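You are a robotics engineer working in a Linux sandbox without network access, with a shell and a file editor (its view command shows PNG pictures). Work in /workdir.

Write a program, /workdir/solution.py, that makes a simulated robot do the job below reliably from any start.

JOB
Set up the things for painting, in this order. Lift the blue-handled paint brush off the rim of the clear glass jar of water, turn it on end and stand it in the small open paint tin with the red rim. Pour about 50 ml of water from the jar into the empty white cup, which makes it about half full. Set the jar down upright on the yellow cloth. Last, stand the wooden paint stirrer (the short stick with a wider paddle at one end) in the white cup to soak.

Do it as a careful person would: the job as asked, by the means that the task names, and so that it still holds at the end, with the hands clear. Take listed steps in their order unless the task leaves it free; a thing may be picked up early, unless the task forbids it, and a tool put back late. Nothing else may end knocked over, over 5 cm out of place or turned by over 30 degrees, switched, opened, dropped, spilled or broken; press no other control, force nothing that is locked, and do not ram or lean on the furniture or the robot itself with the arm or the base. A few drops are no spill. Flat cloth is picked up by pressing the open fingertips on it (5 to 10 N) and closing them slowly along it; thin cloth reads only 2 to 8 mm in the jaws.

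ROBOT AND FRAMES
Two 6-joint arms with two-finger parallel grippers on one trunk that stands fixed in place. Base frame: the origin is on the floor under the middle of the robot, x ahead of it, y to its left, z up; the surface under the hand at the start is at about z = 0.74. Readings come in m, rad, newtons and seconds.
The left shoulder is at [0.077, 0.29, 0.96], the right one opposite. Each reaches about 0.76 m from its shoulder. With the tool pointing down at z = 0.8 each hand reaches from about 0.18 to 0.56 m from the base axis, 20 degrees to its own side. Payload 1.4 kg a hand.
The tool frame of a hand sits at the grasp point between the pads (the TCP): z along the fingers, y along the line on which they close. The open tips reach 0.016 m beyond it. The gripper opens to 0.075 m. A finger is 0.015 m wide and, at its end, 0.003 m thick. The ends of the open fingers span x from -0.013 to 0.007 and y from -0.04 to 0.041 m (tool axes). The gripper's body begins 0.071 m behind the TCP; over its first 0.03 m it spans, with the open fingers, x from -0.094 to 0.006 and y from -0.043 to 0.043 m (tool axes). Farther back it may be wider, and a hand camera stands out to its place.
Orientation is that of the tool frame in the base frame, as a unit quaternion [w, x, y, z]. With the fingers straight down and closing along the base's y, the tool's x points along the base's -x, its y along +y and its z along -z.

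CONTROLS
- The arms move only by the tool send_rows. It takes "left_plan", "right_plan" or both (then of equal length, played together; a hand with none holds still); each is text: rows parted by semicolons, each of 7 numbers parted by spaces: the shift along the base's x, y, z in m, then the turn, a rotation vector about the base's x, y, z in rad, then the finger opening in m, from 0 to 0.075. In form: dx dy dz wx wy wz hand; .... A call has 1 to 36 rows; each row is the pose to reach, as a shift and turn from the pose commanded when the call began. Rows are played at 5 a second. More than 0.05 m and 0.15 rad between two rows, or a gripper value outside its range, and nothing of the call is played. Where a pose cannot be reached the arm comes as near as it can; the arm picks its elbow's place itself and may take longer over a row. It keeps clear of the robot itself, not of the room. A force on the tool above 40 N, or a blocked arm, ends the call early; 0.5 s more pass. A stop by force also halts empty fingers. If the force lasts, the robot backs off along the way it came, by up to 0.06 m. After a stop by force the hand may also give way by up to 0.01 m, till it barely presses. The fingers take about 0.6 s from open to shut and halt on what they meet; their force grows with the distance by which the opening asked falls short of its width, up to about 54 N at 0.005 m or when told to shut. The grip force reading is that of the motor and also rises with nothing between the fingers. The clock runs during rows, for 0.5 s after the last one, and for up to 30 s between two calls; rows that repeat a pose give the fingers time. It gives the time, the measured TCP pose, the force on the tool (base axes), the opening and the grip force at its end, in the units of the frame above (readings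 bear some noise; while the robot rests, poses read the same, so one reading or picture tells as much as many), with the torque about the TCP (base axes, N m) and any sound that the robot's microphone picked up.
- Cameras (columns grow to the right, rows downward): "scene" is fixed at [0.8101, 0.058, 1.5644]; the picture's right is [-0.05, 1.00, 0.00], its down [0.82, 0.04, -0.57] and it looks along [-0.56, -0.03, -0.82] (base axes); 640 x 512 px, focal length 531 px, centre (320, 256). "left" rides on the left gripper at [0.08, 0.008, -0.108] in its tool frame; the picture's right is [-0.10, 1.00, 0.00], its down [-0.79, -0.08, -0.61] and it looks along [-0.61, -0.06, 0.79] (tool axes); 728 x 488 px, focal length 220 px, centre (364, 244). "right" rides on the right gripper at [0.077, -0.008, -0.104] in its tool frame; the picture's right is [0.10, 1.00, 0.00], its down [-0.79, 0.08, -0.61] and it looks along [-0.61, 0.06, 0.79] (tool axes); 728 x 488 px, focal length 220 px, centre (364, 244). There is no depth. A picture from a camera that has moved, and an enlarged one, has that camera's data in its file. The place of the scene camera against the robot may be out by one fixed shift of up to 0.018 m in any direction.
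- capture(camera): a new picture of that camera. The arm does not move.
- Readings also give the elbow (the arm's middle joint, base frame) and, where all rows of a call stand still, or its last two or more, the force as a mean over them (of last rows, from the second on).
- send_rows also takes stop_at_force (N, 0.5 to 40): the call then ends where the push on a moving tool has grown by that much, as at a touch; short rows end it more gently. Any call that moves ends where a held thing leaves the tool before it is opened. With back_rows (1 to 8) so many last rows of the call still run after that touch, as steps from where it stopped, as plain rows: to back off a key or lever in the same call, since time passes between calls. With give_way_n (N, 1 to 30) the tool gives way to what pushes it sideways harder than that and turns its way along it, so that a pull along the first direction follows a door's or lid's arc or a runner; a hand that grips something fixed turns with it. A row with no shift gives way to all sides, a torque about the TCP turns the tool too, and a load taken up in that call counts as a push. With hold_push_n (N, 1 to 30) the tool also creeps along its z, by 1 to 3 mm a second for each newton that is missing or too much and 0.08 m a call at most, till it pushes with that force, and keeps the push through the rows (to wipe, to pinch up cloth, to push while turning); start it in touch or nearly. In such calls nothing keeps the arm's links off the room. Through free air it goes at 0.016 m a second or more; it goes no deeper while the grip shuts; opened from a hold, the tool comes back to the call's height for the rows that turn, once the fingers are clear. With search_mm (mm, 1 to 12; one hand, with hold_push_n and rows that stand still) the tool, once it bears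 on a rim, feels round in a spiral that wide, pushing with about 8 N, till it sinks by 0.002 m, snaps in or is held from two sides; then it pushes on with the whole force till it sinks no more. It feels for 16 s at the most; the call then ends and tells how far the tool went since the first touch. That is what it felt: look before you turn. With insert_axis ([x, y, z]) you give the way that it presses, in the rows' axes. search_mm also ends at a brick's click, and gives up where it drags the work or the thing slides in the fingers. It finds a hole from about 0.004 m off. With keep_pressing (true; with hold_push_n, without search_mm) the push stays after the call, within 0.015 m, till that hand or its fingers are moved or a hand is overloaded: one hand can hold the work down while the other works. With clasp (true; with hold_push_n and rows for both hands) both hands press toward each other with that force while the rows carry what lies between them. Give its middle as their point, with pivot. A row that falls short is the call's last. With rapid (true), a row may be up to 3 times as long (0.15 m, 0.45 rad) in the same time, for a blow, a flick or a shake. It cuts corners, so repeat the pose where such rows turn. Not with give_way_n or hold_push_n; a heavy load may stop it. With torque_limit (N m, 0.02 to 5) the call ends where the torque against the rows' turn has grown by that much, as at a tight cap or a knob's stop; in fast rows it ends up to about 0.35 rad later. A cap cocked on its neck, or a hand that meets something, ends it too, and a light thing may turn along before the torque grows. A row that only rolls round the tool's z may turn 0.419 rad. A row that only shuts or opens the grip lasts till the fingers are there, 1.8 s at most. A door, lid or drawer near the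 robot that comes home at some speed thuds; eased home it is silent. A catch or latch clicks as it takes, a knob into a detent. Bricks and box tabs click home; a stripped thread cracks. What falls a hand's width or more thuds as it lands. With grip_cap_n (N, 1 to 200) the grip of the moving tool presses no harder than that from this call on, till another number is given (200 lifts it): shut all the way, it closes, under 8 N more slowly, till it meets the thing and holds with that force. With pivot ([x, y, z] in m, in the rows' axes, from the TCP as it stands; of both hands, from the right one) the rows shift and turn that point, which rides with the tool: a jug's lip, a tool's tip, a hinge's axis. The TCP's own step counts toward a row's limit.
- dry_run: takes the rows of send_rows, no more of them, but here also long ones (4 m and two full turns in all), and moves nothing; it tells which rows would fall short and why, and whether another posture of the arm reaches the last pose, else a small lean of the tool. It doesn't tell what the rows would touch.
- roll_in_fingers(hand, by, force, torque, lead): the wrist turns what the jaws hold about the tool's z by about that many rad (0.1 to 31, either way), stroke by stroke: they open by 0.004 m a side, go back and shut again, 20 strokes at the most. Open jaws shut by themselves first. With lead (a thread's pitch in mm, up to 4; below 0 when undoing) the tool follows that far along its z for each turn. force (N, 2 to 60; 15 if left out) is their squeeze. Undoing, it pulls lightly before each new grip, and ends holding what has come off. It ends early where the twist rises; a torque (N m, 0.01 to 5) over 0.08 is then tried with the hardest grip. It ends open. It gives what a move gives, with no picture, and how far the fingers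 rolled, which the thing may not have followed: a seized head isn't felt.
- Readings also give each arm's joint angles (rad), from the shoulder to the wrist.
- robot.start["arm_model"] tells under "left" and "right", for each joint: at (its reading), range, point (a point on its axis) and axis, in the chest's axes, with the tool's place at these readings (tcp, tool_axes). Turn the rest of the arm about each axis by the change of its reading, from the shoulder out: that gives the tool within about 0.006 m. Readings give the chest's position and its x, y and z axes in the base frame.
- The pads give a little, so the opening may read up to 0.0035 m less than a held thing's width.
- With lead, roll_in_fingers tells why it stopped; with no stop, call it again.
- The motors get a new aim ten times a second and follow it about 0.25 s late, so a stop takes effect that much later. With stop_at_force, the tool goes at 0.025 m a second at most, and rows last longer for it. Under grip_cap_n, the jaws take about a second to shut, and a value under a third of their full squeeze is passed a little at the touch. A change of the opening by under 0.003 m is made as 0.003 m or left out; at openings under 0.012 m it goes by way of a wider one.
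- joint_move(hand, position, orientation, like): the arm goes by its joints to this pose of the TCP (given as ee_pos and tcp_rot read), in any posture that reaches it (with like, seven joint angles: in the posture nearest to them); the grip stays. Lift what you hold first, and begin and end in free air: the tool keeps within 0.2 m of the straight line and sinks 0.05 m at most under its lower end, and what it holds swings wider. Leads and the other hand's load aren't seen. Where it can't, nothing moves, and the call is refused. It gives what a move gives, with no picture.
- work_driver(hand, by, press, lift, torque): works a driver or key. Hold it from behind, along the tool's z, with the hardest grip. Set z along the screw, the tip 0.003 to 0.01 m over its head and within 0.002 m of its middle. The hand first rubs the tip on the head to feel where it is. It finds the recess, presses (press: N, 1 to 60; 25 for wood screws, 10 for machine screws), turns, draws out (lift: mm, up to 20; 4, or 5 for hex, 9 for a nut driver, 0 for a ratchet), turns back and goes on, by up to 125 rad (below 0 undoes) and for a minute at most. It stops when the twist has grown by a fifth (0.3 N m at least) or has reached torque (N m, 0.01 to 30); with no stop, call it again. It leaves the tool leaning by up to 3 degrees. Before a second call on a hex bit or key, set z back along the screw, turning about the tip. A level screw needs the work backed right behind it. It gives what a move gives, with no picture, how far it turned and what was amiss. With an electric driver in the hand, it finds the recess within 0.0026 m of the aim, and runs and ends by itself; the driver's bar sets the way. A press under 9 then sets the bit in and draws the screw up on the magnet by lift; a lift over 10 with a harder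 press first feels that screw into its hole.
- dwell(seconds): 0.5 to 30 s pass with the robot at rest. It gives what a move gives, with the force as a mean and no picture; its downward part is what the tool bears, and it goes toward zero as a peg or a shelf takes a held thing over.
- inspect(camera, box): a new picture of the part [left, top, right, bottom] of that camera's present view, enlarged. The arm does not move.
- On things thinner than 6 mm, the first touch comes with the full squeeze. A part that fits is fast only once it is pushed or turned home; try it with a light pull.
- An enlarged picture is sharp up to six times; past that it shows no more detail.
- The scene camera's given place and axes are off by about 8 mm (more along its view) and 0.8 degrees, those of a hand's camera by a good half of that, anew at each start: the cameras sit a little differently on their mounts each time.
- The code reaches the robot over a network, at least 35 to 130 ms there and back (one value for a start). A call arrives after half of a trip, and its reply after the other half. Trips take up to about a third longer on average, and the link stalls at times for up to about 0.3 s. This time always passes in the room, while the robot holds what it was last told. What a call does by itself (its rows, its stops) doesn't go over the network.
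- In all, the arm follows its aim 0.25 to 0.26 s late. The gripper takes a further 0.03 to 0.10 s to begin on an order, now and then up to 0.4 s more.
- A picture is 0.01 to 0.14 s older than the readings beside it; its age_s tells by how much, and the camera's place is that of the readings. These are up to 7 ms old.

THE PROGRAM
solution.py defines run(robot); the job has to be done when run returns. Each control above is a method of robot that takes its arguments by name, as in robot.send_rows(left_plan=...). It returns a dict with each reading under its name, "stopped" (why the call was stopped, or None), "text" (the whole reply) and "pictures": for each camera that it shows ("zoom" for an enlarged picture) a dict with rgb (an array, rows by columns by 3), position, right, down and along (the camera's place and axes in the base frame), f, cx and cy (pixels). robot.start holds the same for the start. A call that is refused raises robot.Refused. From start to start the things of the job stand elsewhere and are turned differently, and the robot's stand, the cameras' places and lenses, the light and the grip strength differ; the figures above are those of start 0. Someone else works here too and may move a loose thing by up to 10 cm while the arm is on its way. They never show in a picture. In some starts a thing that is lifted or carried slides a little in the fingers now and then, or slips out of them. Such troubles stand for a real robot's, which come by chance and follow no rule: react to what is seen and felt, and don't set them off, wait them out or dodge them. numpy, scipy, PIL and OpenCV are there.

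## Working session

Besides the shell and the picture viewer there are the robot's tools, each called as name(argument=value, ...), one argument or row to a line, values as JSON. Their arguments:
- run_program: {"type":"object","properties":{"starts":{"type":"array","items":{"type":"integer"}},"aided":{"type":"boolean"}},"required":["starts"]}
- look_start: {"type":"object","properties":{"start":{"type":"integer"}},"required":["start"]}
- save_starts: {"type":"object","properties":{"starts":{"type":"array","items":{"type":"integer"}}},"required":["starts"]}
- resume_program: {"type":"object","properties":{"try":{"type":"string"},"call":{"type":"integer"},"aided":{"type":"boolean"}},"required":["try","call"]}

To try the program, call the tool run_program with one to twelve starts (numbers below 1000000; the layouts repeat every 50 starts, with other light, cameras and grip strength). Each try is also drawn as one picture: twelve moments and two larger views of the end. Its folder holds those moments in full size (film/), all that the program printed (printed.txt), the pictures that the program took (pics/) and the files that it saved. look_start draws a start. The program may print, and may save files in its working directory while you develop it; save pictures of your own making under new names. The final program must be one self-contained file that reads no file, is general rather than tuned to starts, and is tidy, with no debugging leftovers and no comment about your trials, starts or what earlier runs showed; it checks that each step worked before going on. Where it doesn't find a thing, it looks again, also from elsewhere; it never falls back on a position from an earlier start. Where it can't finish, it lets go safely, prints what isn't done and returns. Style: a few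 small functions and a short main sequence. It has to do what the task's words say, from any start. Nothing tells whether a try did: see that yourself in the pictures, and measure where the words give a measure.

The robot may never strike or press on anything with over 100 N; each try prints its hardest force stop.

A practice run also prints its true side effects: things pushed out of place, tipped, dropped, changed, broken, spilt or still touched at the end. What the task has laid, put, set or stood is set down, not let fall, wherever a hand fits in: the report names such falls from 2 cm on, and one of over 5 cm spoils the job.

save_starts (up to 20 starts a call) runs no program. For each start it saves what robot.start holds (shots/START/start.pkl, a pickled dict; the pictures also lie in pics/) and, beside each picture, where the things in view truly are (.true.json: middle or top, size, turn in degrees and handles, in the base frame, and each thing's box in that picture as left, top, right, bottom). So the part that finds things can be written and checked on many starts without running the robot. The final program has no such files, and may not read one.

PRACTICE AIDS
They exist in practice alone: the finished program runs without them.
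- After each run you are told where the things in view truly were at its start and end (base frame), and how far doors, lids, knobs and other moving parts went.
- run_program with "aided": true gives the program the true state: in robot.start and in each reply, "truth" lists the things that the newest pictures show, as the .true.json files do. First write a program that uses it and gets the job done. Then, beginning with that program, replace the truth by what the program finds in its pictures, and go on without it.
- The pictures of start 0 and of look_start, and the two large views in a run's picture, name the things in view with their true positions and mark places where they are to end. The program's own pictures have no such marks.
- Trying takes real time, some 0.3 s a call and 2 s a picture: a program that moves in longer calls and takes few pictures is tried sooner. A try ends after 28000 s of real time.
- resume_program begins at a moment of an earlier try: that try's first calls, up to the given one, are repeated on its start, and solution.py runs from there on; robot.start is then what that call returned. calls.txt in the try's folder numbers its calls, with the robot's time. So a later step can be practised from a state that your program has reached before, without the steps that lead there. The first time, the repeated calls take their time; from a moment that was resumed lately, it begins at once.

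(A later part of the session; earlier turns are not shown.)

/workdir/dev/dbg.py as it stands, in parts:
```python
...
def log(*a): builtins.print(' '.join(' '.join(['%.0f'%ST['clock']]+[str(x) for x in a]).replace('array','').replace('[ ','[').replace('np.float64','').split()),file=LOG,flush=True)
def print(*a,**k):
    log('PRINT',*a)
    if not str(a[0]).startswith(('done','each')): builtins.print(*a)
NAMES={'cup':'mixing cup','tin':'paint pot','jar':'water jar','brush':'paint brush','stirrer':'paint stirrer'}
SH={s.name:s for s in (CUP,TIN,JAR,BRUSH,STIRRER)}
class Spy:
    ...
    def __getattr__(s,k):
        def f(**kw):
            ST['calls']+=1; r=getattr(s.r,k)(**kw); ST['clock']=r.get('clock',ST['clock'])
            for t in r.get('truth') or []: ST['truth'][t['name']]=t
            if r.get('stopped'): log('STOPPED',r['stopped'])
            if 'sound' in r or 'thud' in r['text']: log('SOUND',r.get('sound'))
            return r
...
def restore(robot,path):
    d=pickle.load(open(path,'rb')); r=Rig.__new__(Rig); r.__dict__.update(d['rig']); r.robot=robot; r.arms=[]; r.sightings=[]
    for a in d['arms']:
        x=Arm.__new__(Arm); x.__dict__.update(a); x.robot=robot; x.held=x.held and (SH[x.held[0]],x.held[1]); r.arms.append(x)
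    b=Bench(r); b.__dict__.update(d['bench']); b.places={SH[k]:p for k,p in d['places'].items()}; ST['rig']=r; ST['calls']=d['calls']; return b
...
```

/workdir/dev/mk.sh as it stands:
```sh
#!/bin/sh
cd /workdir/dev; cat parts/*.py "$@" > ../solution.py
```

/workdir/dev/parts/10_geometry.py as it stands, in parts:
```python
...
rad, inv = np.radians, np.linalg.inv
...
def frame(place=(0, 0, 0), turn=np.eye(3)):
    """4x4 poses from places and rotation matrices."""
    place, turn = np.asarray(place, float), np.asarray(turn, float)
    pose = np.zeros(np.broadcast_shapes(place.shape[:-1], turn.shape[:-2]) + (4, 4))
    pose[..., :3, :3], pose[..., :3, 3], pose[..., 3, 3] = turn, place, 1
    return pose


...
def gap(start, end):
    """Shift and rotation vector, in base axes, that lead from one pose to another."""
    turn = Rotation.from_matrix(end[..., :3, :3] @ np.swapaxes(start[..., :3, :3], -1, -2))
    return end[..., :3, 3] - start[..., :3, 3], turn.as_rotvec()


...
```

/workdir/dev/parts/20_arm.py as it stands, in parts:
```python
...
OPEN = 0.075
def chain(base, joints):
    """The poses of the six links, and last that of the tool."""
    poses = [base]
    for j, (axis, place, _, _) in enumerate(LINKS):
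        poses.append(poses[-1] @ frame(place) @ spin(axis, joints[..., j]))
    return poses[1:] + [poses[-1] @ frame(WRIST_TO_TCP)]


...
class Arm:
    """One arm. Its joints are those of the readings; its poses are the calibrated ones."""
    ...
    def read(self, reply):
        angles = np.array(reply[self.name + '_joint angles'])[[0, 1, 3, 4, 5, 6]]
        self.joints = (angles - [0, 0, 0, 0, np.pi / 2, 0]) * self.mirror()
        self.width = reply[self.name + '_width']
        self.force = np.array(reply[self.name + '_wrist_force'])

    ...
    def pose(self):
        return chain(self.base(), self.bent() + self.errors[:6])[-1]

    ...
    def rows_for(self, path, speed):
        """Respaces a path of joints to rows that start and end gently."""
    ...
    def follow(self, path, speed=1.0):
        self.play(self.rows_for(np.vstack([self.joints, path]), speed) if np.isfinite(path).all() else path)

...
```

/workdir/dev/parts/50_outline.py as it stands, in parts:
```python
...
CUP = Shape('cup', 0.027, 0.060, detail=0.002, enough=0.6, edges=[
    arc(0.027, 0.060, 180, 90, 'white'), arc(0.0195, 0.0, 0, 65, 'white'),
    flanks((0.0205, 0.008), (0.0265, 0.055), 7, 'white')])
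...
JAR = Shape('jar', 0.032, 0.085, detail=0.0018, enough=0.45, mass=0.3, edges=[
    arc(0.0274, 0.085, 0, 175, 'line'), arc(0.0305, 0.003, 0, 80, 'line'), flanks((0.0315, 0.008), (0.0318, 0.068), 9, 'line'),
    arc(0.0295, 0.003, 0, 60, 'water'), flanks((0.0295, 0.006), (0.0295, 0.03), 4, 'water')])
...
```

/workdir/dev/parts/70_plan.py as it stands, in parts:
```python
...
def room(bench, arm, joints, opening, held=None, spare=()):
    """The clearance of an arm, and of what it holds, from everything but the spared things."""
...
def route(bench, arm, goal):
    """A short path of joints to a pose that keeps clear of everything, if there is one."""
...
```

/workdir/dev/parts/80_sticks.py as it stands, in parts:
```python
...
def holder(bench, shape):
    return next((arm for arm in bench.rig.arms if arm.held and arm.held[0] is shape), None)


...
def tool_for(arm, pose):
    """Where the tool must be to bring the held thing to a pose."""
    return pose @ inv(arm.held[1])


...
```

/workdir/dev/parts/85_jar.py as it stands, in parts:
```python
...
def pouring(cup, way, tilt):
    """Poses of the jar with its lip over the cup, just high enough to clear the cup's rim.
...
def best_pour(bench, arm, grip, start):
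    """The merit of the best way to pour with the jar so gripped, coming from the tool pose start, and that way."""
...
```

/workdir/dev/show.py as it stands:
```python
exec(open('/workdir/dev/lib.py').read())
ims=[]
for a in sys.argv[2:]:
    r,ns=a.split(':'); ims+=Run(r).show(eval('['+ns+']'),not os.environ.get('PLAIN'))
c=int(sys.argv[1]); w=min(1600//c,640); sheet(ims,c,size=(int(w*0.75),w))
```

run_program(
  starts=[2,3,4,6,7,9],
  aided=true,
)

```text
start 2: the program ran to its end; ended at 392 s after 312 calls; force stops 0; side effects: none; picture: runs/022_start2/film.png
truly, at the start (base frame, m): paint brush middle [0.356, 0.071, 0.83], turned -90.0 degrees; paint pot middle [0.353, 0.179, 0.763], turned -60.0 degrees; water jar middle [0.355, 0.07, 0.782], turned -90.0 degrees; mixing cup middle [0.366, -0.015, 0.77], turned -69.0 degrees; yellow duster middle [0.573, 0.106, 0.74], its own corners [[0.473, 0.21, 0.741], [0.467, 0.012, 0.741], [0.666, 0.006, 0.742], [0.672, 0.203, 0.741]], 100% lying open; paint stirrer middle [0.218, -0.166, 0.744], turned -62.0 degrees; stray screw middle [0.432, -0.107, 0.742], turned -106.0 degrees; model skip middle [0.48, -0.045, 0.763], turned 0.0 degrees; stray screw middle [0.441, -0.231, 0.742], turned 20.0 degrees; spare wheel middle [0.47, -0.295, 0.751], turned -90.0 degrees; model timber middle [0.535, -0.188, 0.747], turned -85.0 degrees; model timber middle [0.56, -0.125, 0.747], turned -104.0 degrees; model timber middle [0.55, -0.21, 0.747], turned -86.0 degrees; spare floor panel middle [0.495, 0.4, 0.744], turned -90.0 degrees; cup of nuts middle [0.605, -0.035, 0.77], turned -90.0 degrees
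truly, at the end (base frame, m): paint brush middle [0.352, 0.155, 0.823], turned 101.0 degrees; paint pot middle [0.35, 0.169, 0.763], turned -57.0 degrees; water jar middle [0.538, 0.079, 0.783], turned -150.0 degrees; mixing cup middle [0.368, -0.013, 0.77], turned -69.0 degrees; yellow duster middle [0.573, 0.106, 0.74], its own corners [[0.473, 0.21, 0.741], [0.467, 0.012, 0.741], [0.666, 0.006, 0.742], [0.672, 0.203, 0.741]], 100% lying open; paint stirrer middle [0.369, 0.004, 0.797], turned -95.0 degrees; far cab door middle [0.349, -0.595, 0.899], turned to 0.0 degrees (shut 0.0, open 80.0); spare wheel middle [0.47, -0.295, 0.751], turned -90.0 degrees; stray screw middle [0.441, -0.231, 0.742], turned 20.0 degrees; model truck middle [0.262, -0.807, 0.885], turned -90.0 degrees; green battery middle [0.48, -0.4, 0.75], turned -86.0 degrees; spare floor panel middle [0.495, 0.4, 0.744], turned -90.0 degrees; stray screw middle [0.432, -0.107, 0.742], turned -106.0 degrees
truly, parts that move: far cab door turns from 0 (shut) to 80 (open) degrees: 0 at the start, 0 to 0 on the way, 0 at the end; near cab door turns from 0 (shut) to 80 (open) degrees: 0 at the start, 0 to 0 on the way, 0 at the end; truck front wheels turns from 0 (shut) to 360 (open) degrees: -0 at the start, -0 to -0 on the way, -0 at the end
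the right arm was held up (it fell short); trying again
cup 43.52841494826398 jar 133.28828744563052 49.657108344340045
the stirrer had to be laid where it is easier to take; trying again

start 3: the program ran to its end; ended at 359 s after 234 calls; force stops 0; side effects: none; picture: runs/022_start3/film.png
truly, at the start (base frame, m): paint brush middle [0.406, 0.071, 0.83], turned -90.0 degrees; paint pot middle [0.412, 0.245, 0.763], turned -86.0 degrees; water jar middle [0.405, 0.07, 0.782], turned -90.0 degrees; mixing cup middle [0.401, -0.033, 0.77], turned 71.0 degrees; yellow duster middle [0.623, 0.106, 0.74], its own corners [[0.523, 0.21, 0.741], [0.517, 0.012, 0.741], [0.716, 0.006, 0.742], [0.722, 0.203, 0.741]], 100% lying open; paint stirrer middle [0.278, -0.077, 0.744], turned -8.0 degrees; model skip middle [0.53, -0.045, 0.763], turned 0.0 degrees; spare wheel middle [0.52, -0.295, 0.751], turned -90.0 degrees; model timber middle [0.585, -0.188, 0.747], turned -85.0 degrees; spare floor panel middle [0.545, 0.4, 0.744], turned -90.0 degrees; model timber middle [0.61, -0.125, 0.747], turned -104.0 degrees
truly, at the end (base frame, m): paint brush middle [0.422, 0.264, 0.823], turned 161.0 degrees; paint pot middle [0.417, 0.25, 0.763], turned -85.0 degrees; water jar middle [0.449, 0.049, 0.782], turned -120.0 degrees; mixing cup middle [0.401, -0.033, 0.77], turned 71.0 degrees; yellow duster middle [0.623, 0.106, 0.74], its own corners [[0.523, 0.21, 0.741], [0.517, 0.012, 0.741], [0.716, 0.006, 0.742], [0.722, 0.203, 0.741]], 100% lying open; paint stirrer middle [0.278, -0.077, 0.744], turned -8.0 degrees; near cab door middle [0.225, -0.595, 0.899], turned to 0.0 degrees (shut 0.0, open 80.0); far cab door middle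 [0.399, -0.595, 0.899], turned to 0.0 degrees (shut 0.0, open 80.0); model truck middle [0.312, -0.807, 0.885], turned -90.0 degrees; spare wheel middle [0.52, -0.295, 0.751], turned -90.0 degrees; green battery middle [0.53, -0.4, 0.75], turned -86.0 degrees; spare floor panel middle [0.545, 0.4, 0.744], turned -90.0 degrees
truly, parts that move: far cab door turns from 0 (shut) to 80 (open) degrees: 0 at the start, 0 to 0 on the way, 0 at the end; near cab door turns from 0 (shut) to 80 (open) degrees: 0 at the start, 0 to 0 on the way, 0 at the end
the right arm was held up (it fell short); trying again
the right arm was held up (it fell short); trying again
the right arm was held up (it fell short); trying again
the right arm was held up (it fell short); trying again
the right arm was held up (it fell short); trying again
the right arm was held up (it fell short); trying again
the right arm was held up (it fell short); trying again
the right arm was held up (it fell short); trying again
stopping: it went wrong too often not done: pour 50 ml of water into the cup not done: set the jar on the cloth not done: stand the stirrer in the cup

start 4: the program ran to its end; ended at 374 s after 307 calls; force stops 0; side effects: spilled 5 ml or g; something was spilt; picture: runs/022_start4/film.png
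truly, at the start (base frame, m): paint brush middle [0.406, 0.121, 0.83], turned -90.0 degrees; paint pot middle [0.29, 0.252, 0.763], turned 41.0 degrees; water jar middle [0.405, 0.12, 0.782], turned -90.0 degrees; mixing cup middle [0.423, -0.064, 0.77], turned -130.0 degrees; yellow duster middle [0.623, 0.156, 0.74], its own corners [[0.523, 0.26, 0.741], [0.517, 0.062, 0.741], [0.716, 0.056, 0.742], [0.722, 0.253, 0.741]], 100% lying open; paint stirrer middle [0.286, -0.115, 0.744], turned -83.0 degrees; model skip middle [0.53, 0.005, 0.763], turned 0.0 degrees; spare wheel middle [0.52, -0.245, 0.751], turned -90.0 degrees; spare floor panel middle [0.545, 0.45, 0.744], turned -90.0 degrees; model timber middle [0.585, -0.138, 0.747], turned -85.0 degrees; model timber middle [0.61, -0.075, 0.747], turned -104.0 degrees; model timber middle [0.6, -0.16, 0.747], turned -86.0 degrees
truly, at the end (base frame, m): paint brush middle [0.303, 0.228, 0.823], turned 131.0 degrees; paint pot middle [0.294, 0.239, 0.763], turned 46.0 degrees; water jar middle [0.578, 0.123, 0.783], turned -105.0 degrees; mixing cup middle [0.423, -0.064, 0.77], turned -130.0 degrees; yellow duster middle [0.623, 0.156, 0.74], its own corners [[0.523, 0.26, 0.741], [0.517, 0.062, 0.741], [0.716, 0.056, 0.742], [0.722, 0.253, 0.741]], 100% lying open; paint stirrer middle [0.44, -0.068, 0.798], turned 166.0 degrees; near cab door middle [0.225, -0.545, 0.899], turned to 0.0 degrees (shut 0.0, open 80.0); far cab door middle [0.399, -0.545, 0.899], turned to 0.0 degrees (shut 0.0, open 80.0); model truck middle [0.312, -0.757, 0.885], turned -90.0 degrees; truck front wheels middle [0.312, -0.565, 0.783], turned to -0.0 degrees (shut 0.0, open 360.0); spare wheel middle [0.52, -0.245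, 0.751], turned -90.0 degrees; green battery middle [0.53, -0.35, 0.75], turned -86.0 degrees; stray screw middle [0.491, -0.181, 0.742], turned 20.0 degrees
truly, parts that move: near cab door turns from 0 (shut) to 80 (open) degrees: 0 at the start, 0 to 0 on the way, 0 at the end; far cab door turns from 0 (shut) to 80 (open) degrees: 0 at the start, 0 to 0 on the way, 0 at the end; truck front wheels turns from 0 (shut) to 360 (open) degrees: -0 at the start, -0 to -0 on the way, -0 at the end
cup 40.00830483467985 jar 133.96457933253942 49.38735768338978
cup 57.64174810266746 jar 86.80357946547196 21.42889468793598

start 6: the program ran to its end; ended at 330 s after 273 calls; force stops 0; side effects: none; picture: runs/022_start6/film.png
truly, at the start (base frame, m): paint brush middle [0.406, 0.071, 0.83], turned -90.0 degrees; paint pot middle [0.377, 0.262, 0.763], turned -108.0 degrees; water jar middle [0.405, 0.07, 0.782], turned -90.0 degrees; mixing cup middle [0.424, -0.033, 0.77], turned -96.0 degrees; yellow duster middle [0.623, 0.106, 0.74], its own corners [[0.523, 0.21, 0.741], [0.517, 0.012, 0.741], [0.716, 0.006, 0.742], [0.722, 0.203, 0.741]], 100% lying open; paint stirrer middle [0.274, -0.2, 0.744], turned -143.0 degrees; stray screw middle [0.482, -0.107, 0.742], turned -106.0 degrees; stray screw middle [0.491, -0.231, 0.742], turned 20.0 degrees; model skip middle [0.53, -0.045, 0.763], turned 0.0 degrees; spare wheel middle [0.52, -0.295, 0.751], turned -90.0 degrees; model timber middle [0.585, -0.188, 0.747], turned -85.0 degrees; model timber middle [0.6, -0.21, 0.747], turned -86.0 degrees; model timber middle [0.61, -0.125, 0.747], turned -104.0 degrees; green battery middle [0.53, -0.4, 0.75], turned -86.0 degrees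; cup of nuts middle [0.655, -0.035, 0.77], turned -90.0 degrees; spare floor panel middle [0.545, 0.4, 0.744], turned -90.0 degrees
truly, at the end (base frame, m): paint brush middle [0.39, 0.288, 0.823], turned -108.0 degrees; paint pot middle [0.382, 0.268, 0.763], turned -107.0 degrees; water jar middle [0.593, 0.085, 0.783], turned -150.0 degrees; mixing cup middle [0.424, -0.033, 0.77], turned -96.0 degrees; yellow duster middle [0.623, 0.106, 0.74], its own corners [[0.523, 0.21, 0.741], [0.517, 0.012, 0.741], [0.716, 0.006, 0.742], [0.722, 0.203, 0.741]], 100% lying open; paint stirrer middle [0.44, -0.039, 0.797], turned 157.0 degrees; near cab door middle [0.225, -0.595, 0.899], turned to 0.0 degrees (shut 0.0, open 80.0); far cab door middle [0.399, -0.595, 0.899], turned to 0.0 degrees (shut 0.0, open 80.0); model truck middle [0.312, -0.807, 0.885], turned -90.0 degrees; stray screw middle [0.491, -0.231, 0.742], turned 20.0 degrees; truck front wheels middle [0.312, -0.615, 0.783], turned to -0.0 degrees (shut 0.0, open 360.0); spare wheel middle [0.52, -0.295, 0.751], turned -90.0 degrees; green battery middle [0.53, -0.4, 0.75], turned -86.0 degrees; spare floor panel middle [0.545, 0.4, 0.744], turned -90.0 degrees
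truly, parts that move: far cab door turns from 0 (shut) to 80 (open) degrees: 0 at the start, 0 to 0 on the way, 0 at the end; truck front wheels turns from 0 (shut) to 360 (open) degrees: -0 at the start, -0 to -0 on the way, -0 at the end; near cab door turns from 0 (shut) to 80 (open) degrees: 0 at the start, 0 to 0 on the way, 0 at the end
cup 45.12150214302689 jar 132.59759382914615 49.379726535113946

start 7: the program ran to its end; ended at 344 s after 274 calls; force stops 0; side effects: none; picture: runs/022_start7/film.png
truly, at the start (base frame, m): paint brush middle [0.406, 0.021, 0.83], turned -90.0 degrees; paint pot middle [0.395, 0.218, 0.763], turned 33.0 degrees; water jar middle [0.405, 0.02, 0.782], turned -90.0 degrees; mixing cup middle [0.426, -0.149, 0.77], turned 68.0 degrees; yellow duster middle [0.623, 0.056, 0.74], its own corners [[0.523, 0.16, 0.741], [0.517, -0.038, 0.741], [0.716, -0.044, 0.742], [0.722, 0.153, 0.741]], 100% lying open; paint stirrer middle [0.302, -0.256, 0.744], turned 103.0 degrees; model skip middle [0.53, -0.095, 0.763], turned 0.0 degrees; spare wheel middle [0.52, -0.345, 0.751], turned -90.0 degrees; model timber middle [0.585, -0.238, 0.747], turned -85.0 degrees; model timber middle [0.61, -0.175, 0.747], turned -104.0 degrees; model timber middle [0.6, -0.26, 0.747], turned -86.0 degrees; cup of nuts middle [0.655, -0.085, 0.77], turned -90.0 degrees
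truly, at the end (base frame, m): paint brush middle [0.403, 0.242, 0.823], turned -104.0 degrees; paint pot middle [0.397, 0.22, 0.763], turned 32.0 degrees; water jar middle [0.617, 0.051, 0.783], turned -136.0 degrees; mixing cup middle [0.424, -0.149, 0.77], turned 68.0 degrees; yellow duster middle [0.623, 0.056, 0.74], its own corners [[0.523, 0.16, 0.741], [0.517, -0.038, 0.741], [0.716, -0.044, 0.742], [0.722, 0.153, 0.741]], 100% lying open; paint stirrer middle [0.438, -0.159, 0.797], turned 145.0 degrees; near cab door middle [0.225, -0.645, 0.899], turned to 0.0 degrees (shut 0.0, open 80.0); far cab door middle [0.399, -0.645, 0.899], turned to 0.0 degrees (shut 0.0, open 80.0); stray screw middle [0.491, -0.281, 0.742], turned 20.0 degrees; stray screw middle [0.464, 0.443, 0.742], turned -111.0 degrees; spare wheel middle [0.52, -0.345, 0.751], turned -90.0 degrees; stray screw middle [0.482, -0.157, 0.742], turned -106.0 degrees; spare floor panel middle [0.545, 0.35, 0.744], turned -90.0 degrees; green battery middle [0.53, -0.45, 0.75], turned -86.0 degrees; model truck middle [0.312, -0.857, 0.885], turned -90.0 degrees
truly, parts that move: near cab door turns from 0 (shut) to 80 (open) degrees: 0 at the start, 0 to 0 on the way, 0 at the end; far cab door turns from 0 (shut) to 80 (open) degrees: 0 at the start, 0 to 0 on the way, 0 at the end; truck front wheels turns from 0 (shut) to 360 (open) degrees: -0 at the start, -0 to -0 on the way, -0 at the end; charger start button slides from 0 (shut) to 2 (open) mm: -0 at the start, -0 to -0 on the way, -0 at the end
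cup 43.52841494826398 jar 134.32983966659478 47.847391167365814

start 9: the program ran to its end; ended at 334 s after 274 calls; force stops 0; side effects: none; picture: runs/022_start9/film.png
truly, at the start (base frame, m): paint brush middle [0.406, 0.121, 0.83], turned -90.0 degrees; paint pot middle [0.301, 0.324, 0.763], turned 46.0 degrees; water jar middle [0.405, 0.12, 0.782], turned -90.0 degrees; mixing cup middle [0.412, -0.067, 0.77], turned 156.0 degrees; yellow duster middle [0.623, 0.156, 0.74], its own corners [[0.523, 0.26, 0.741], [0.517, 0.062, 0.741], [0.716, 0.056, 0.742], [0.722, 0.253, 0.741]], 100% lying open; paint stirrer middle [0.292, -0.122, 0.744], turned 87.0 degrees; model skip middle [0.53, 0.005, 0.763], turned 0.0 degrees; spare wheel middle [0.52, -0.245, 0.751], turned -90.0 degrees; model timber middle [0.585, -0.138, 0.747], turned -85.0 degrees; model timber middle [0.61, -0.075, 0.747], turned -104.0 degrees; model timber middle [0.6, -0.16, 0.747], turned -86.0 degrees
truly, at the end (base frame, m): paint brush middle [0.302, 0.356, 0.822], turned -87.0 degrees; paint pot middle [0.303, 0.332, 0.763], turned 45.0 degrees; water jar middle [0.592, 0.141, 0.783], turned -105.0 degrees; mixing cup middle [0.412, -0.067, 0.77], turned 156.0 degrees; yellow duster middle [0.623, 0.156, 0.74], its own corners [[0.523, 0.26, 0.741], [0.517, 0.062, 0.741], [0.716, 0.056, 0.742], [0.722, 0.253, 0.741]], 100% lying open; paint stirrer middle [0.423, -0.08, 0.797], turned 131.0 degrees; near cab door middle [0.225, -0.545, 0.899], turned to 0.0 degrees (shut 0.0, open 80.0); far cab door middle [0.399, -0.545, 0.899], turned to 0.0 degrees (shut 0.0, open 80.0); model truck middle [0.312, -0.757, 0.885], turned -90.0 degrees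; spare wheel middle [0.52, -0.245, 0.751], turned -90.0 degrees; green battery middle [0.53, -0.35, 0.75], turned -86.0 degrees; stray screw middle [0.491, -0.181, 0.742], turned 20.0 degrees
truly, parts that move: truck front wheels turns from 0 (shut) to 360 (open) degrees: -0 at the start, -0 to -0 on the way, -0 at the end; far cab door turns from 0 (shut) to 80 (open) degrees: 0 at the start, 0 to 0 on the way, 0 at the end; near cab door turns from 0 (shut) to 80 (open) degrees: 0 at the start, 0 to 0 on the way, 0 at the end
cup 43.13290278101062 jar 133.1175542843045 47.57826237022779
```

```bash
cd /workdir/dev; for s in 3 2; do awk '/best_jar_grasp/{p=1} p{print}' ../runs/022_start$s/log.txt | cut -c1-130 | grep -v "fit jar" | head -16; done; echo; awk '/holding jar/{p=1} p{print} /PRINT cup 57/{exit}' ../runs/022_start4/log.txt | cut -c1-130; cat ../runs/022_start3/calls.txt | sed -n '172,186p' | cut -c1-200
```

```text
186 best_jar_grasp #147 ('right', ([53.8, 46.5, 92. , 13.9, 33.4, 44.7]), 'down 45') (3s)
200 travel #148 ('right', ([60. , 34.1, 98.5, 23.4, 36.3, 51.3])) (45s)
203 reach #153 ('right', ([-0. , 0.6, 1.2]), 'w75.0', ([-0.2, 1.3, 0.9])) (15s)
207 reach #158 ('right', ([0.1, -1.4, -0.5]), 'w75.0', ([-0.7, 0. , 1.7])) (17s)
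209 grip #159 w63.8 (8s)
210 CHECKPOINT holding jar 160
210 pick_up #160 None (106s)
210 fit cup v115 0.91/2.5 (s99/10 l74/5 r85/10) d [0.4 -0.5 0. ] 0 tilt 0 err [7. -1.6 0. ] 0 0.74
223 PRINT the right arm was held up (it fell short); trying again
223 fit cup v118 0.96/2.1 (s98/5 l92/9 r95/7) d [0.1 -0.8 0. ] 0 tilt 0 err [7.1 -2.4 0. ] 0 0.74
223 fit cup v121 0.96/2.1 (s98/5 l94/9 r95/7) d [0. 0. 0.] 0 tilt 0 err [7.1 -2.4 0. ] 0 0.74
240 PRINT the right arm was held up (it fell short); trying again
240 fit cup v124 0.95/1.8 (s99/8 l90/3 r92/7) d [-1.1 0.9 0. ] 0 tilt 0 err [6. -1.4 0. ] 0 0.74
240 fit cup v127 0.95/1.8 (s99/8 l90/3 r92/7) d [-0.1 0.1 0. ] 0 tilt 0 err [5.9 -1.3 0. ] 0 0.74
256 PRINT the right arm was held up (it fell short); trying again
256 fit cup v130 0.96/2.0 (s97/5 l93/9 r96/6) d [1. -0.5 0. ] 0 tilt 0 err [6.9 -1.9 0. ] 0 0.74
192 best_jar_grasp #145 ('right', ([44.2, 44.9, 89.6, 28.6, -31.6, -57.4]), 'down 55') (2s)
205 travel #146 ('right', ([38.9, 34.6, 90.2, 41.2, -33.4, -63.6])) (13s)
207 reach #150 ('right', ([0.2, 0.9, -1.5]), 'w75.0', ([-1.7, -2.4, 1.4])) (4s)
213 reach #156 ('right', ([-0. , 1.1, 0.2]), 'w75.0', ([-1.6, 0.1, -1.5])) (11s)
214 grip #157 w63.6 (4s)
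216 CHECKPOINT holding jar 158
216 pick_up #158 None (53s)
216 fit cup v107 0.65/2.0 (s79/10 l63/3 r44/7) d [1.3 -0.4 0. ] 0 tilt 0 err [8. 3.9 0. ] 0 0.74
231 PRINT the right arm was held up (it fell short); trying again
231 fit cup v110 0.84/1.8 (s75/8 l96/4 r95/6) d [-1.5 0.4 0. ] 0 tilt 0 err [6.5 4.3 0. ] 0 0.74
231 fit cup v113 0.84/1.8 (s74/8 l96/4 r95/6) d [0.1 0. 0. ] 0 tilt 0 err [6.6 4.3 0. ] 0 0.74
235 travel #170 ('right', ([52.7, 40. , 78.5, 68.9, 33.2, 96.5])) (6s)
235 fit cup v116 0.81/1.8 (s71/8 l97/5 r95/5) d [-0.1 -0.3 0. ] 0 tilt 0 err [6.6 4. 0. ] 0 0.74
235 PRINT each gauge [131.9 22.7 127.8 26.4 134. 41.8]
235 PRINT each stroke water 133.3 tilts 47.6 70.0 rows 25
243 fit cup v125 0.76/1.2 (s75/9 l89/3 r0/0) d [2.4 -0.2 0. ] 0 tilt 0 err [8.9 3.8 0. ] 0 0.74

217 CHECKPOINT holding jar 162
217 pick_up #162 None (98s)
217 fit cup v108 0.93/1.4 (s94/10 l77/4) d [0.2 -0.2 0. ] 0 tilt 0 err [5.4 0.1 0. ] 0 0.74
228 travel #166 ('right', ([49.6, 44.9, 75.8, 67.2, 55.1, 98.7])) (40s)
228 fit cup v110 0.89/1.7 (s91/7 l90/3 r87/7) d [-0.6 0.2 0. ] 0 tilt 0 err [4.8 0.3 0. ] 0 0.74
228 fit jar v113 0.61/1.7 (s64/6 l73/3 r57/8) d [1. 0.6 2.5] 0 tilt 1 err [4.3 0.3 0.5] 2 0.82
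228 fit jar v113 0.64/1.6 (s70/5 l73/3 r58/8) d [0.6 0.5 2.5] 0 tilt 1 err [4.1 0.1 0.5] 2 0.82
228 PRINT each gauge [121.7 9.5 67.7 25.1 134.6 20.1]
228 PRINT each stroke water 134.0 tilts 47.6 70.0 rows 25
237 fit cup v119 0.91/1.1 (s95/7 l69/4 r0/0) d [1.3 0.3 0. ] 0 tilt 0 err [6. 0.6 0. ] 0 0.74
237 fit jar v122 0.78/2.1 (s87/5 l60/8 r77/8) d [0.1 -0.3 -0.2] 0 tilt 46 err [5.3 0.1 0.6] 45 0.783
237 fit jar v122 0.78/2.1 (s88/5 l59/8 r76/8) d [0.3 -0.4 -0.4] 0 tilt 45 err [5.3 0.2 0.6] 45 0.783
256 PRINT each gauge [95.7 12. 73.1 26.8 86.8 63.8]
256 PRINT each cup level 31.0 score 0.91 v128
256 PRINT cup 40.00830483467985 jar 133.96457933253942 49.38735768338978
256 fit cup v131 0.84/2.4 (s91/10 l78/7 r73/7) d [-0.9 -0.7 0. ] 0 tilt 0 err [5.1 -0. 0. ] 0 0.74
260 travel #196 ('right', ([49.1, 43.5, 79.5, 63.8, 53.8, 95.7])) (5s)
260 fit cup v134 0.79/1.7 (s90/7 l68/4 r70/6) d [-0.4 -0.1 0. ] 0 tilt 0 err [4.7 -0.1 0. ] 0 0.74
260 fit jar v137 0.62/1.6 (s65/5 l74/3 r58/8) d [0.1 0.9 -0.1] 0 tilt 1 err [4.4 0.7 1.1] 0 0.813
260 fit jar v137 0.61/1.6 (s64/5 l75/3 r57/8) d [-0.6 1.2 0.1] 1 tilt 1 err [4. 0.6 1.2] 0 0.813
260 PRINT each gauge [73.1 9.1 69.7 25.8 86.8 62. ]
260 PRINT each stroke water 86.8 tilts 60.9 73.5 rows 18
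270 fit cup v143 0.85/1.0 (s88/6 l54/3 r0/0) d [1.5 0.9 0. ] 0 tilt 0 err [6.2 0.8 0. ] 0 0.74
270 fit jar v146 0.68/2.2 (s78/5 l46/9 r69/8) d [-0. -1. -1.] 0 tilt 59 err [5.3 -1.5 -0. ] 58 0.776
270 fit jar v146 0.68/2.2 (s78/5 l43/9 r69/8) d [0. -0.7 -0.6] 0 tilt 59 err [5.4 -1.2 0.3] 58 0.776
288 PRINT each gauge [77.2 21.5 53.3 52.6 69.7 65. ]
288 PRINT each cup level 41.8 score 0.92 v152
288 PRINT cup 57.64174810266746 jar 86.80357946547196 21.42889468793598
172 232.6 s send_rows
173 239.7 s send_rows
174 239.8 s inspect
175 239.9 s inspect
176 240.0 s inspect
177 240.6 s inspect
178 240.7 s inspect
179 240.8 s inspect
180 248.6 s send_rows
181 255.7 s send_rows
182 255.8 s inspect
183 255.9 s inspect
184 256.0 s inspect
185 256.6 s inspect
186 256.7 s inspect
```

```bash
cd /workdir/dev && cat >> dbg.py <<'E'
_send=Arm.send
def send(self,rows,**k):
    j0=self.joints; r=_send(self,rows,**k)
    if abs(self.joints-rows[-1]).max()>rad(4): log('SHORT',self.name,'from',np.degrees(j0),'mid',np.degrees(rows[len(rows)//2]),'want',np.degrees(rows[-1]),'got',np.degrees(self.joints),ST['text'][:300].replace('\n',' '))
    return r
Arm.send=send
E
sed -i "s/ST\['clock'\]=r.get('clock',ST\['clock'\])/ST['clock']=r.get('clock',ST['clock']); ST['text']=r['text']/" dbg.py
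cat > x_pour.py <<'E'


def experiment(robot):
    b=restore(robot,'/workdir/runs/022_start3/ck160.pkl'); arm=holder(b,JAR)
    value,way=best_pour(b,arm,arm.held[1],arm.pose()); path=route(b,arm,tool_for(arm,pouring(b.places[CUP],way,0)))
    log(value,np.degrees(way),np.degrees(path[::4]),room(b,arm,path[::4],OPEN,arm.held)*1e3)
    rows=arm.rows_for(np.vstack([arm.joints,path]),0.6)
    start=chain(arm.stated_base,arm.joints)[-1]; steps=np.hstack(gap(start,chain(arm.stated_base,rows[2::3][:36])[-1]))
    log(robot.dry_run(right_plan=';'.join(' '.join(f'{v:.5f}' for v in (*s,0)) for s in steps))['text'][:900])
    arm.follow(path,0.6)
E
./mk.sh dbg.py x_pour.py
```

```text
(no output)
```

resume_program(
  try="022_start3",
  call=160,
  aided=true,
)

```text
start 3: the program ran to its end; ended at 223 s after 3 calls; force stops 0; side effects: water jar is still touched; picture: runs/023_start3/film.png
truly, at the start (base frame, m): paint brush middle [0.406, 0.071, 0.83], turned -90.0 degrees; paint pot middle [0.412, 0.245, 0.763], turned -86.0 degrees; water jar middle [0.405, 0.07, 0.782], turned -90.0 degrees; mixing cup middle [0.401, -0.033, 0.77], turned 71.0 degrees; yellow duster middle [0.623, 0.106, 0.74], its own corners [[0.523, 0.21, 0.741], [0.517, 0.012, 0.741], [0.716, 0.006, 0.742], [0.722, 0.203, 0.741]], 100% lying open; paint stirrer middle [0.278, -0.077, 0.744], turned -8.0 degrees; model skip middle [0.53, -0.045, 0.763], turned 0.0 degrees; spare wheel middle [0.52, -0.295, 0.751], turned -90.0 degrees; model timber middle [0.585, -0.188, 0.747], turned -85.0 degrees; spare floor panel middle [0.545, 0.4, 0.744], turned -90.0 degrees; model timber middle [0.61, -0.125, 0.747], turned -104.0 degrees
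truly, at the end (base frame, m): paint brush middle [0.423, 0.263, 0.823], turned 163.0 degrees; paint pot middle [0.417, 0.25, 0.763], turned -85.0 degrees; water jar middle [0.417, -0.043, 0.869], turned 31.0 degrees; mixing cup middle [0.401, -0.033, 0.77], turned 71.0 degrees; yellow duster middle [0.623, 0.106, 0.74], its own corners [[0.523, 0.21, 0.741], [0.517, 0.012, 0.741], [0.716, 0.006, 0.742], [0.722, 0.203, 0.741]], 100% lying open; paint stirrer middle [0.278, -0.077, 0.744], turned -8.0 degrees; model skip middle [0.53, -0.045, 0.763], turned 0.0 degrees; model timber middle [0.61, -0.125, 0.747], turned -104.0 degrees; model timber middle [0.585, -0.188, 0.747], turned -85.0 degrees; cup of nuts middle [0.655, -0.035, 0.77], turned -90.0 degrees; model timber middle [0.6, -0.21, 0.747], turned -86.0 degrees; spare wheel middle [0.52, -0.295, 0.751], turned -90.0 degrees; model pallet middle [0.625, -0.305, 0.745], turned -99.0 degrees; orange battery middle [0.76, 0.04, 0.75], turned -96.0 degrees; purple battery middle [0.77, -0.02, 0.75], turned -81.0 degrees; green battery middle [0.53, -0.4, 0.75], turned -86.0 degrees
ed) if np.isfinite(path).all() else path)
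    ~~~~~~~~~^^^^^^^^^^^^^^^^^^^^^^^^^^^^^^^^^^^^^^^^^^^^^^^^^^^^^^^^^^^^^^^^^^^^^^^^^^^^^^^^^^^^^^^^^^^
  File "solution.py", line 251, in play
    raise Retry(f'the {self.name} arm was held up ({stopped or "it fell short"})')
<run_path>.Retry: the right arm was held up (it fell short)
```

```bash
cd /workdir/dev && cat ../runs/023_start3/log.txt | cut -c1-1100
```

```text
0 0.01960847925870185 [120. 0.] [[ 53.6 43. 91.2 20.9 32.8 44.4] [ 50.8 41.6 81.8 29.9 31.5 41.4] [ 48.7 42.3 72.4 37.6 30.5 39.3] [ 45.6 33.6 88.4 22. 18.8 21.6] [ 41.6 28.3 97.8 13.9 4.9 5.9] [ 37.1 25.6 102.1 12.3 -9.9 -9.3] [ 32.5 25.3 101.8 17. -24.2 -25.6] [ 28.4 27.7 96.9 28.8 -36.4 -44.8] [ 25.2 33.1 87. 48. -44.6 -68. ] [ 23. 41.5 72.8 72. -47.1 -93.8] [ 22.7 44.3 70.1 76.4 -46.8 -100.2] [ 22.7 45.2 72.5 73.1 -46.8 -100.2]] [25.2 35.4 62.7 51.8 46.6 44.1 43.5 42.9 42.7 42.9 34.4 17.2]
0 every row is in reach
223 SHORT right from [35.6 26.5 100.3 15.7 -14.8 -11.1] mid [25.5 32.3 88.4 45.3 -43.8 -65. ] want [ 22.7 45.5 73. 72.3 -46.8 -100.2] got [ 22.1 48.9 65.7 78.5 -48.9 -102.8] clock: 222.7 left_ee_pos: [0.2517, 0.3196, 1.0701] left_tcp_rot: [0.244, -0.049, 0.968, 0.016] left_wrist_force: [1.3, 0.6, 0.9] left_torque: [0.05, -0.02, -0.02] left_width: 0.0342 left_grasp_force: 0.1 left_joint angles: [-0.093, -0.508, 0.0, 1.861, 1.297, 1.583, 0.007] left_elbow: [-0.0478, 0.29,
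223 PRINT ed) if np.isfinite(path).all() else path) ~~~~~~~~~^^^^^^^^^^^^^^^^^^^^^^^^^^^^^^^^^^^^^^^^^^^^^^^^^^^^^^^^^^^^^^^^^^^^^^^^^^^^^^^^^^^^^^^^^^^ File "solution.py", line 251, in play raise Retry(f'the {self.name} arm was held up ({stopped or "it fell short"})') <run_path>.Retry: the right arm was held up (it fell short)
223 end 573s
```

```bash
cd /workdir/dev && python - <<'E'
exec(open('/workdir/dev/lib.py').read())
B=frame((0.06,-0.3,0.96))
w,g=(chain(B,rad(np.array(j)))[-1] for j in ([22.7,45.5,73,72.3,-46.8,-100.2],[22.1,48.9,65.7,78.5,-48.9,-102.8]))
s,t=gap(w,g); print(s*1e3,np.degrees(t)); print(w)
E
grep -a -h "reach" ../runs/022_start[4679]/log.txt | cut -c1-70 | head -12; sed -n 1,30p /workdir/dev/e_fric.py | head -0; grep -a -A3 "holding jar" ../runs/022_start3/printed.txt | head -3; ls ../runs/022_start3 | grep -v "^[vo][0-9]" | head -20
```

```text
[8.37 4.64 9.98] [2.09 1.26 0.67]
[[ 0.3  -0.87 -0.4   0.41]
 [-0.61 -0.49  0.62 -0.05]
 [-0.74  0.06 -0.67  0.86]
 [ 0.    0.    0.    1.  ]]
147 reach #100 ('left', ([0.2, -0.8, -1.7]), 'w33.7', ([-1.4, 0.6, 0.9
152 reach #106 ('left', ([-5.8, -0. , -0.5]), 'w33.7', ([-3.7, 0.1, 1.
168 reach #114 ('left', ([1.4, 1. , 0.7]), 'w8.2', ([0.6, 0.1, 2.9])) 
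171 reach #119 ('left', ([0.1, -0.1, 0.7]), 'w8.2', ([0.1, 1.3, 0.4]))
208 reach #154 ('right', ([-0.3, 0.8, 1.3]), 'w75.0', ([0.2, 0.1, 1.3]
213 reach #160 ('right', ([1.2, -1.7, -0. ]), 'w75.0', ([-2.4, -3.1, 1
302 reach #234 ('right', ([1.4, -0.5, 1.3]), 'w63.2', ([-1.6, -2.7, 0.
329 reach #259 ('right', ([3.3, 2.5, 1.8]), 'w34.0', ([2.1, 2.3, -0.5]
333 reach #264 ('right', ([-0.5, 0.3, 0.9]), 'w34.0', ([2.3, 1.6, -2. 
351 reach #277 ('right', ([0.5, 0.5, 0.7]), 'w6.6', ([-1. , 0.4, 1.7])
354 reach #283 ('right', ([-0.4, -0.9, -1.6]), 'w6.6', ([0.6, -0.3, 2.
146 reach #100 ('left', ([-0.9, -0.3, 0.2]), 'w34.3', ([0.3, 0. , -1.8
calls.txt
ck109.pkl
ck135.pkl
ck160.pkl
ck234.pkl
ck90.pkl
dbg.pkl
film
film.png
log.txt
pics
printed.txt
solution.py
```

```bash
cd /workdir/dev && grep -a "fit cup" ../runs/022_start4/log.txt | tail -6 | cut -c1-70;  PLAIN=1 python show.py 4 022_start4:119,120,122,123,124,128,129,131,132,152,153,154
```

```text
270 fit cup v143 0.85/1.0 (s88/6 l54/3 r0/0) d [1.5 0.9 0. ] 0 tilt 0 
317 fit cup v170 0.87/3.0 (s91/10 l63/10 r96/10) d [-0.7 -0.6 0. ] 0 t
348 fit cup v184 0.86/2.0 (s92/10 l60/10) d [0.1 0. 0. ] 0 tilt 0 err 
351 fit cup v189 0.86/1.9 (s93/9 l60/10) d [0. 0. 0.] 0 tilt 0 err [5.
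370 fit cup v191 0.84/2.9 (s90/9 l56/10 r91/10) d [0.1 -0.1 0. ] 0 til
370 fit cup v201 0.85/2.9 (s89/9 l62/10 r94/9) d [-0.4 -0.2 0. ] 0 til
```

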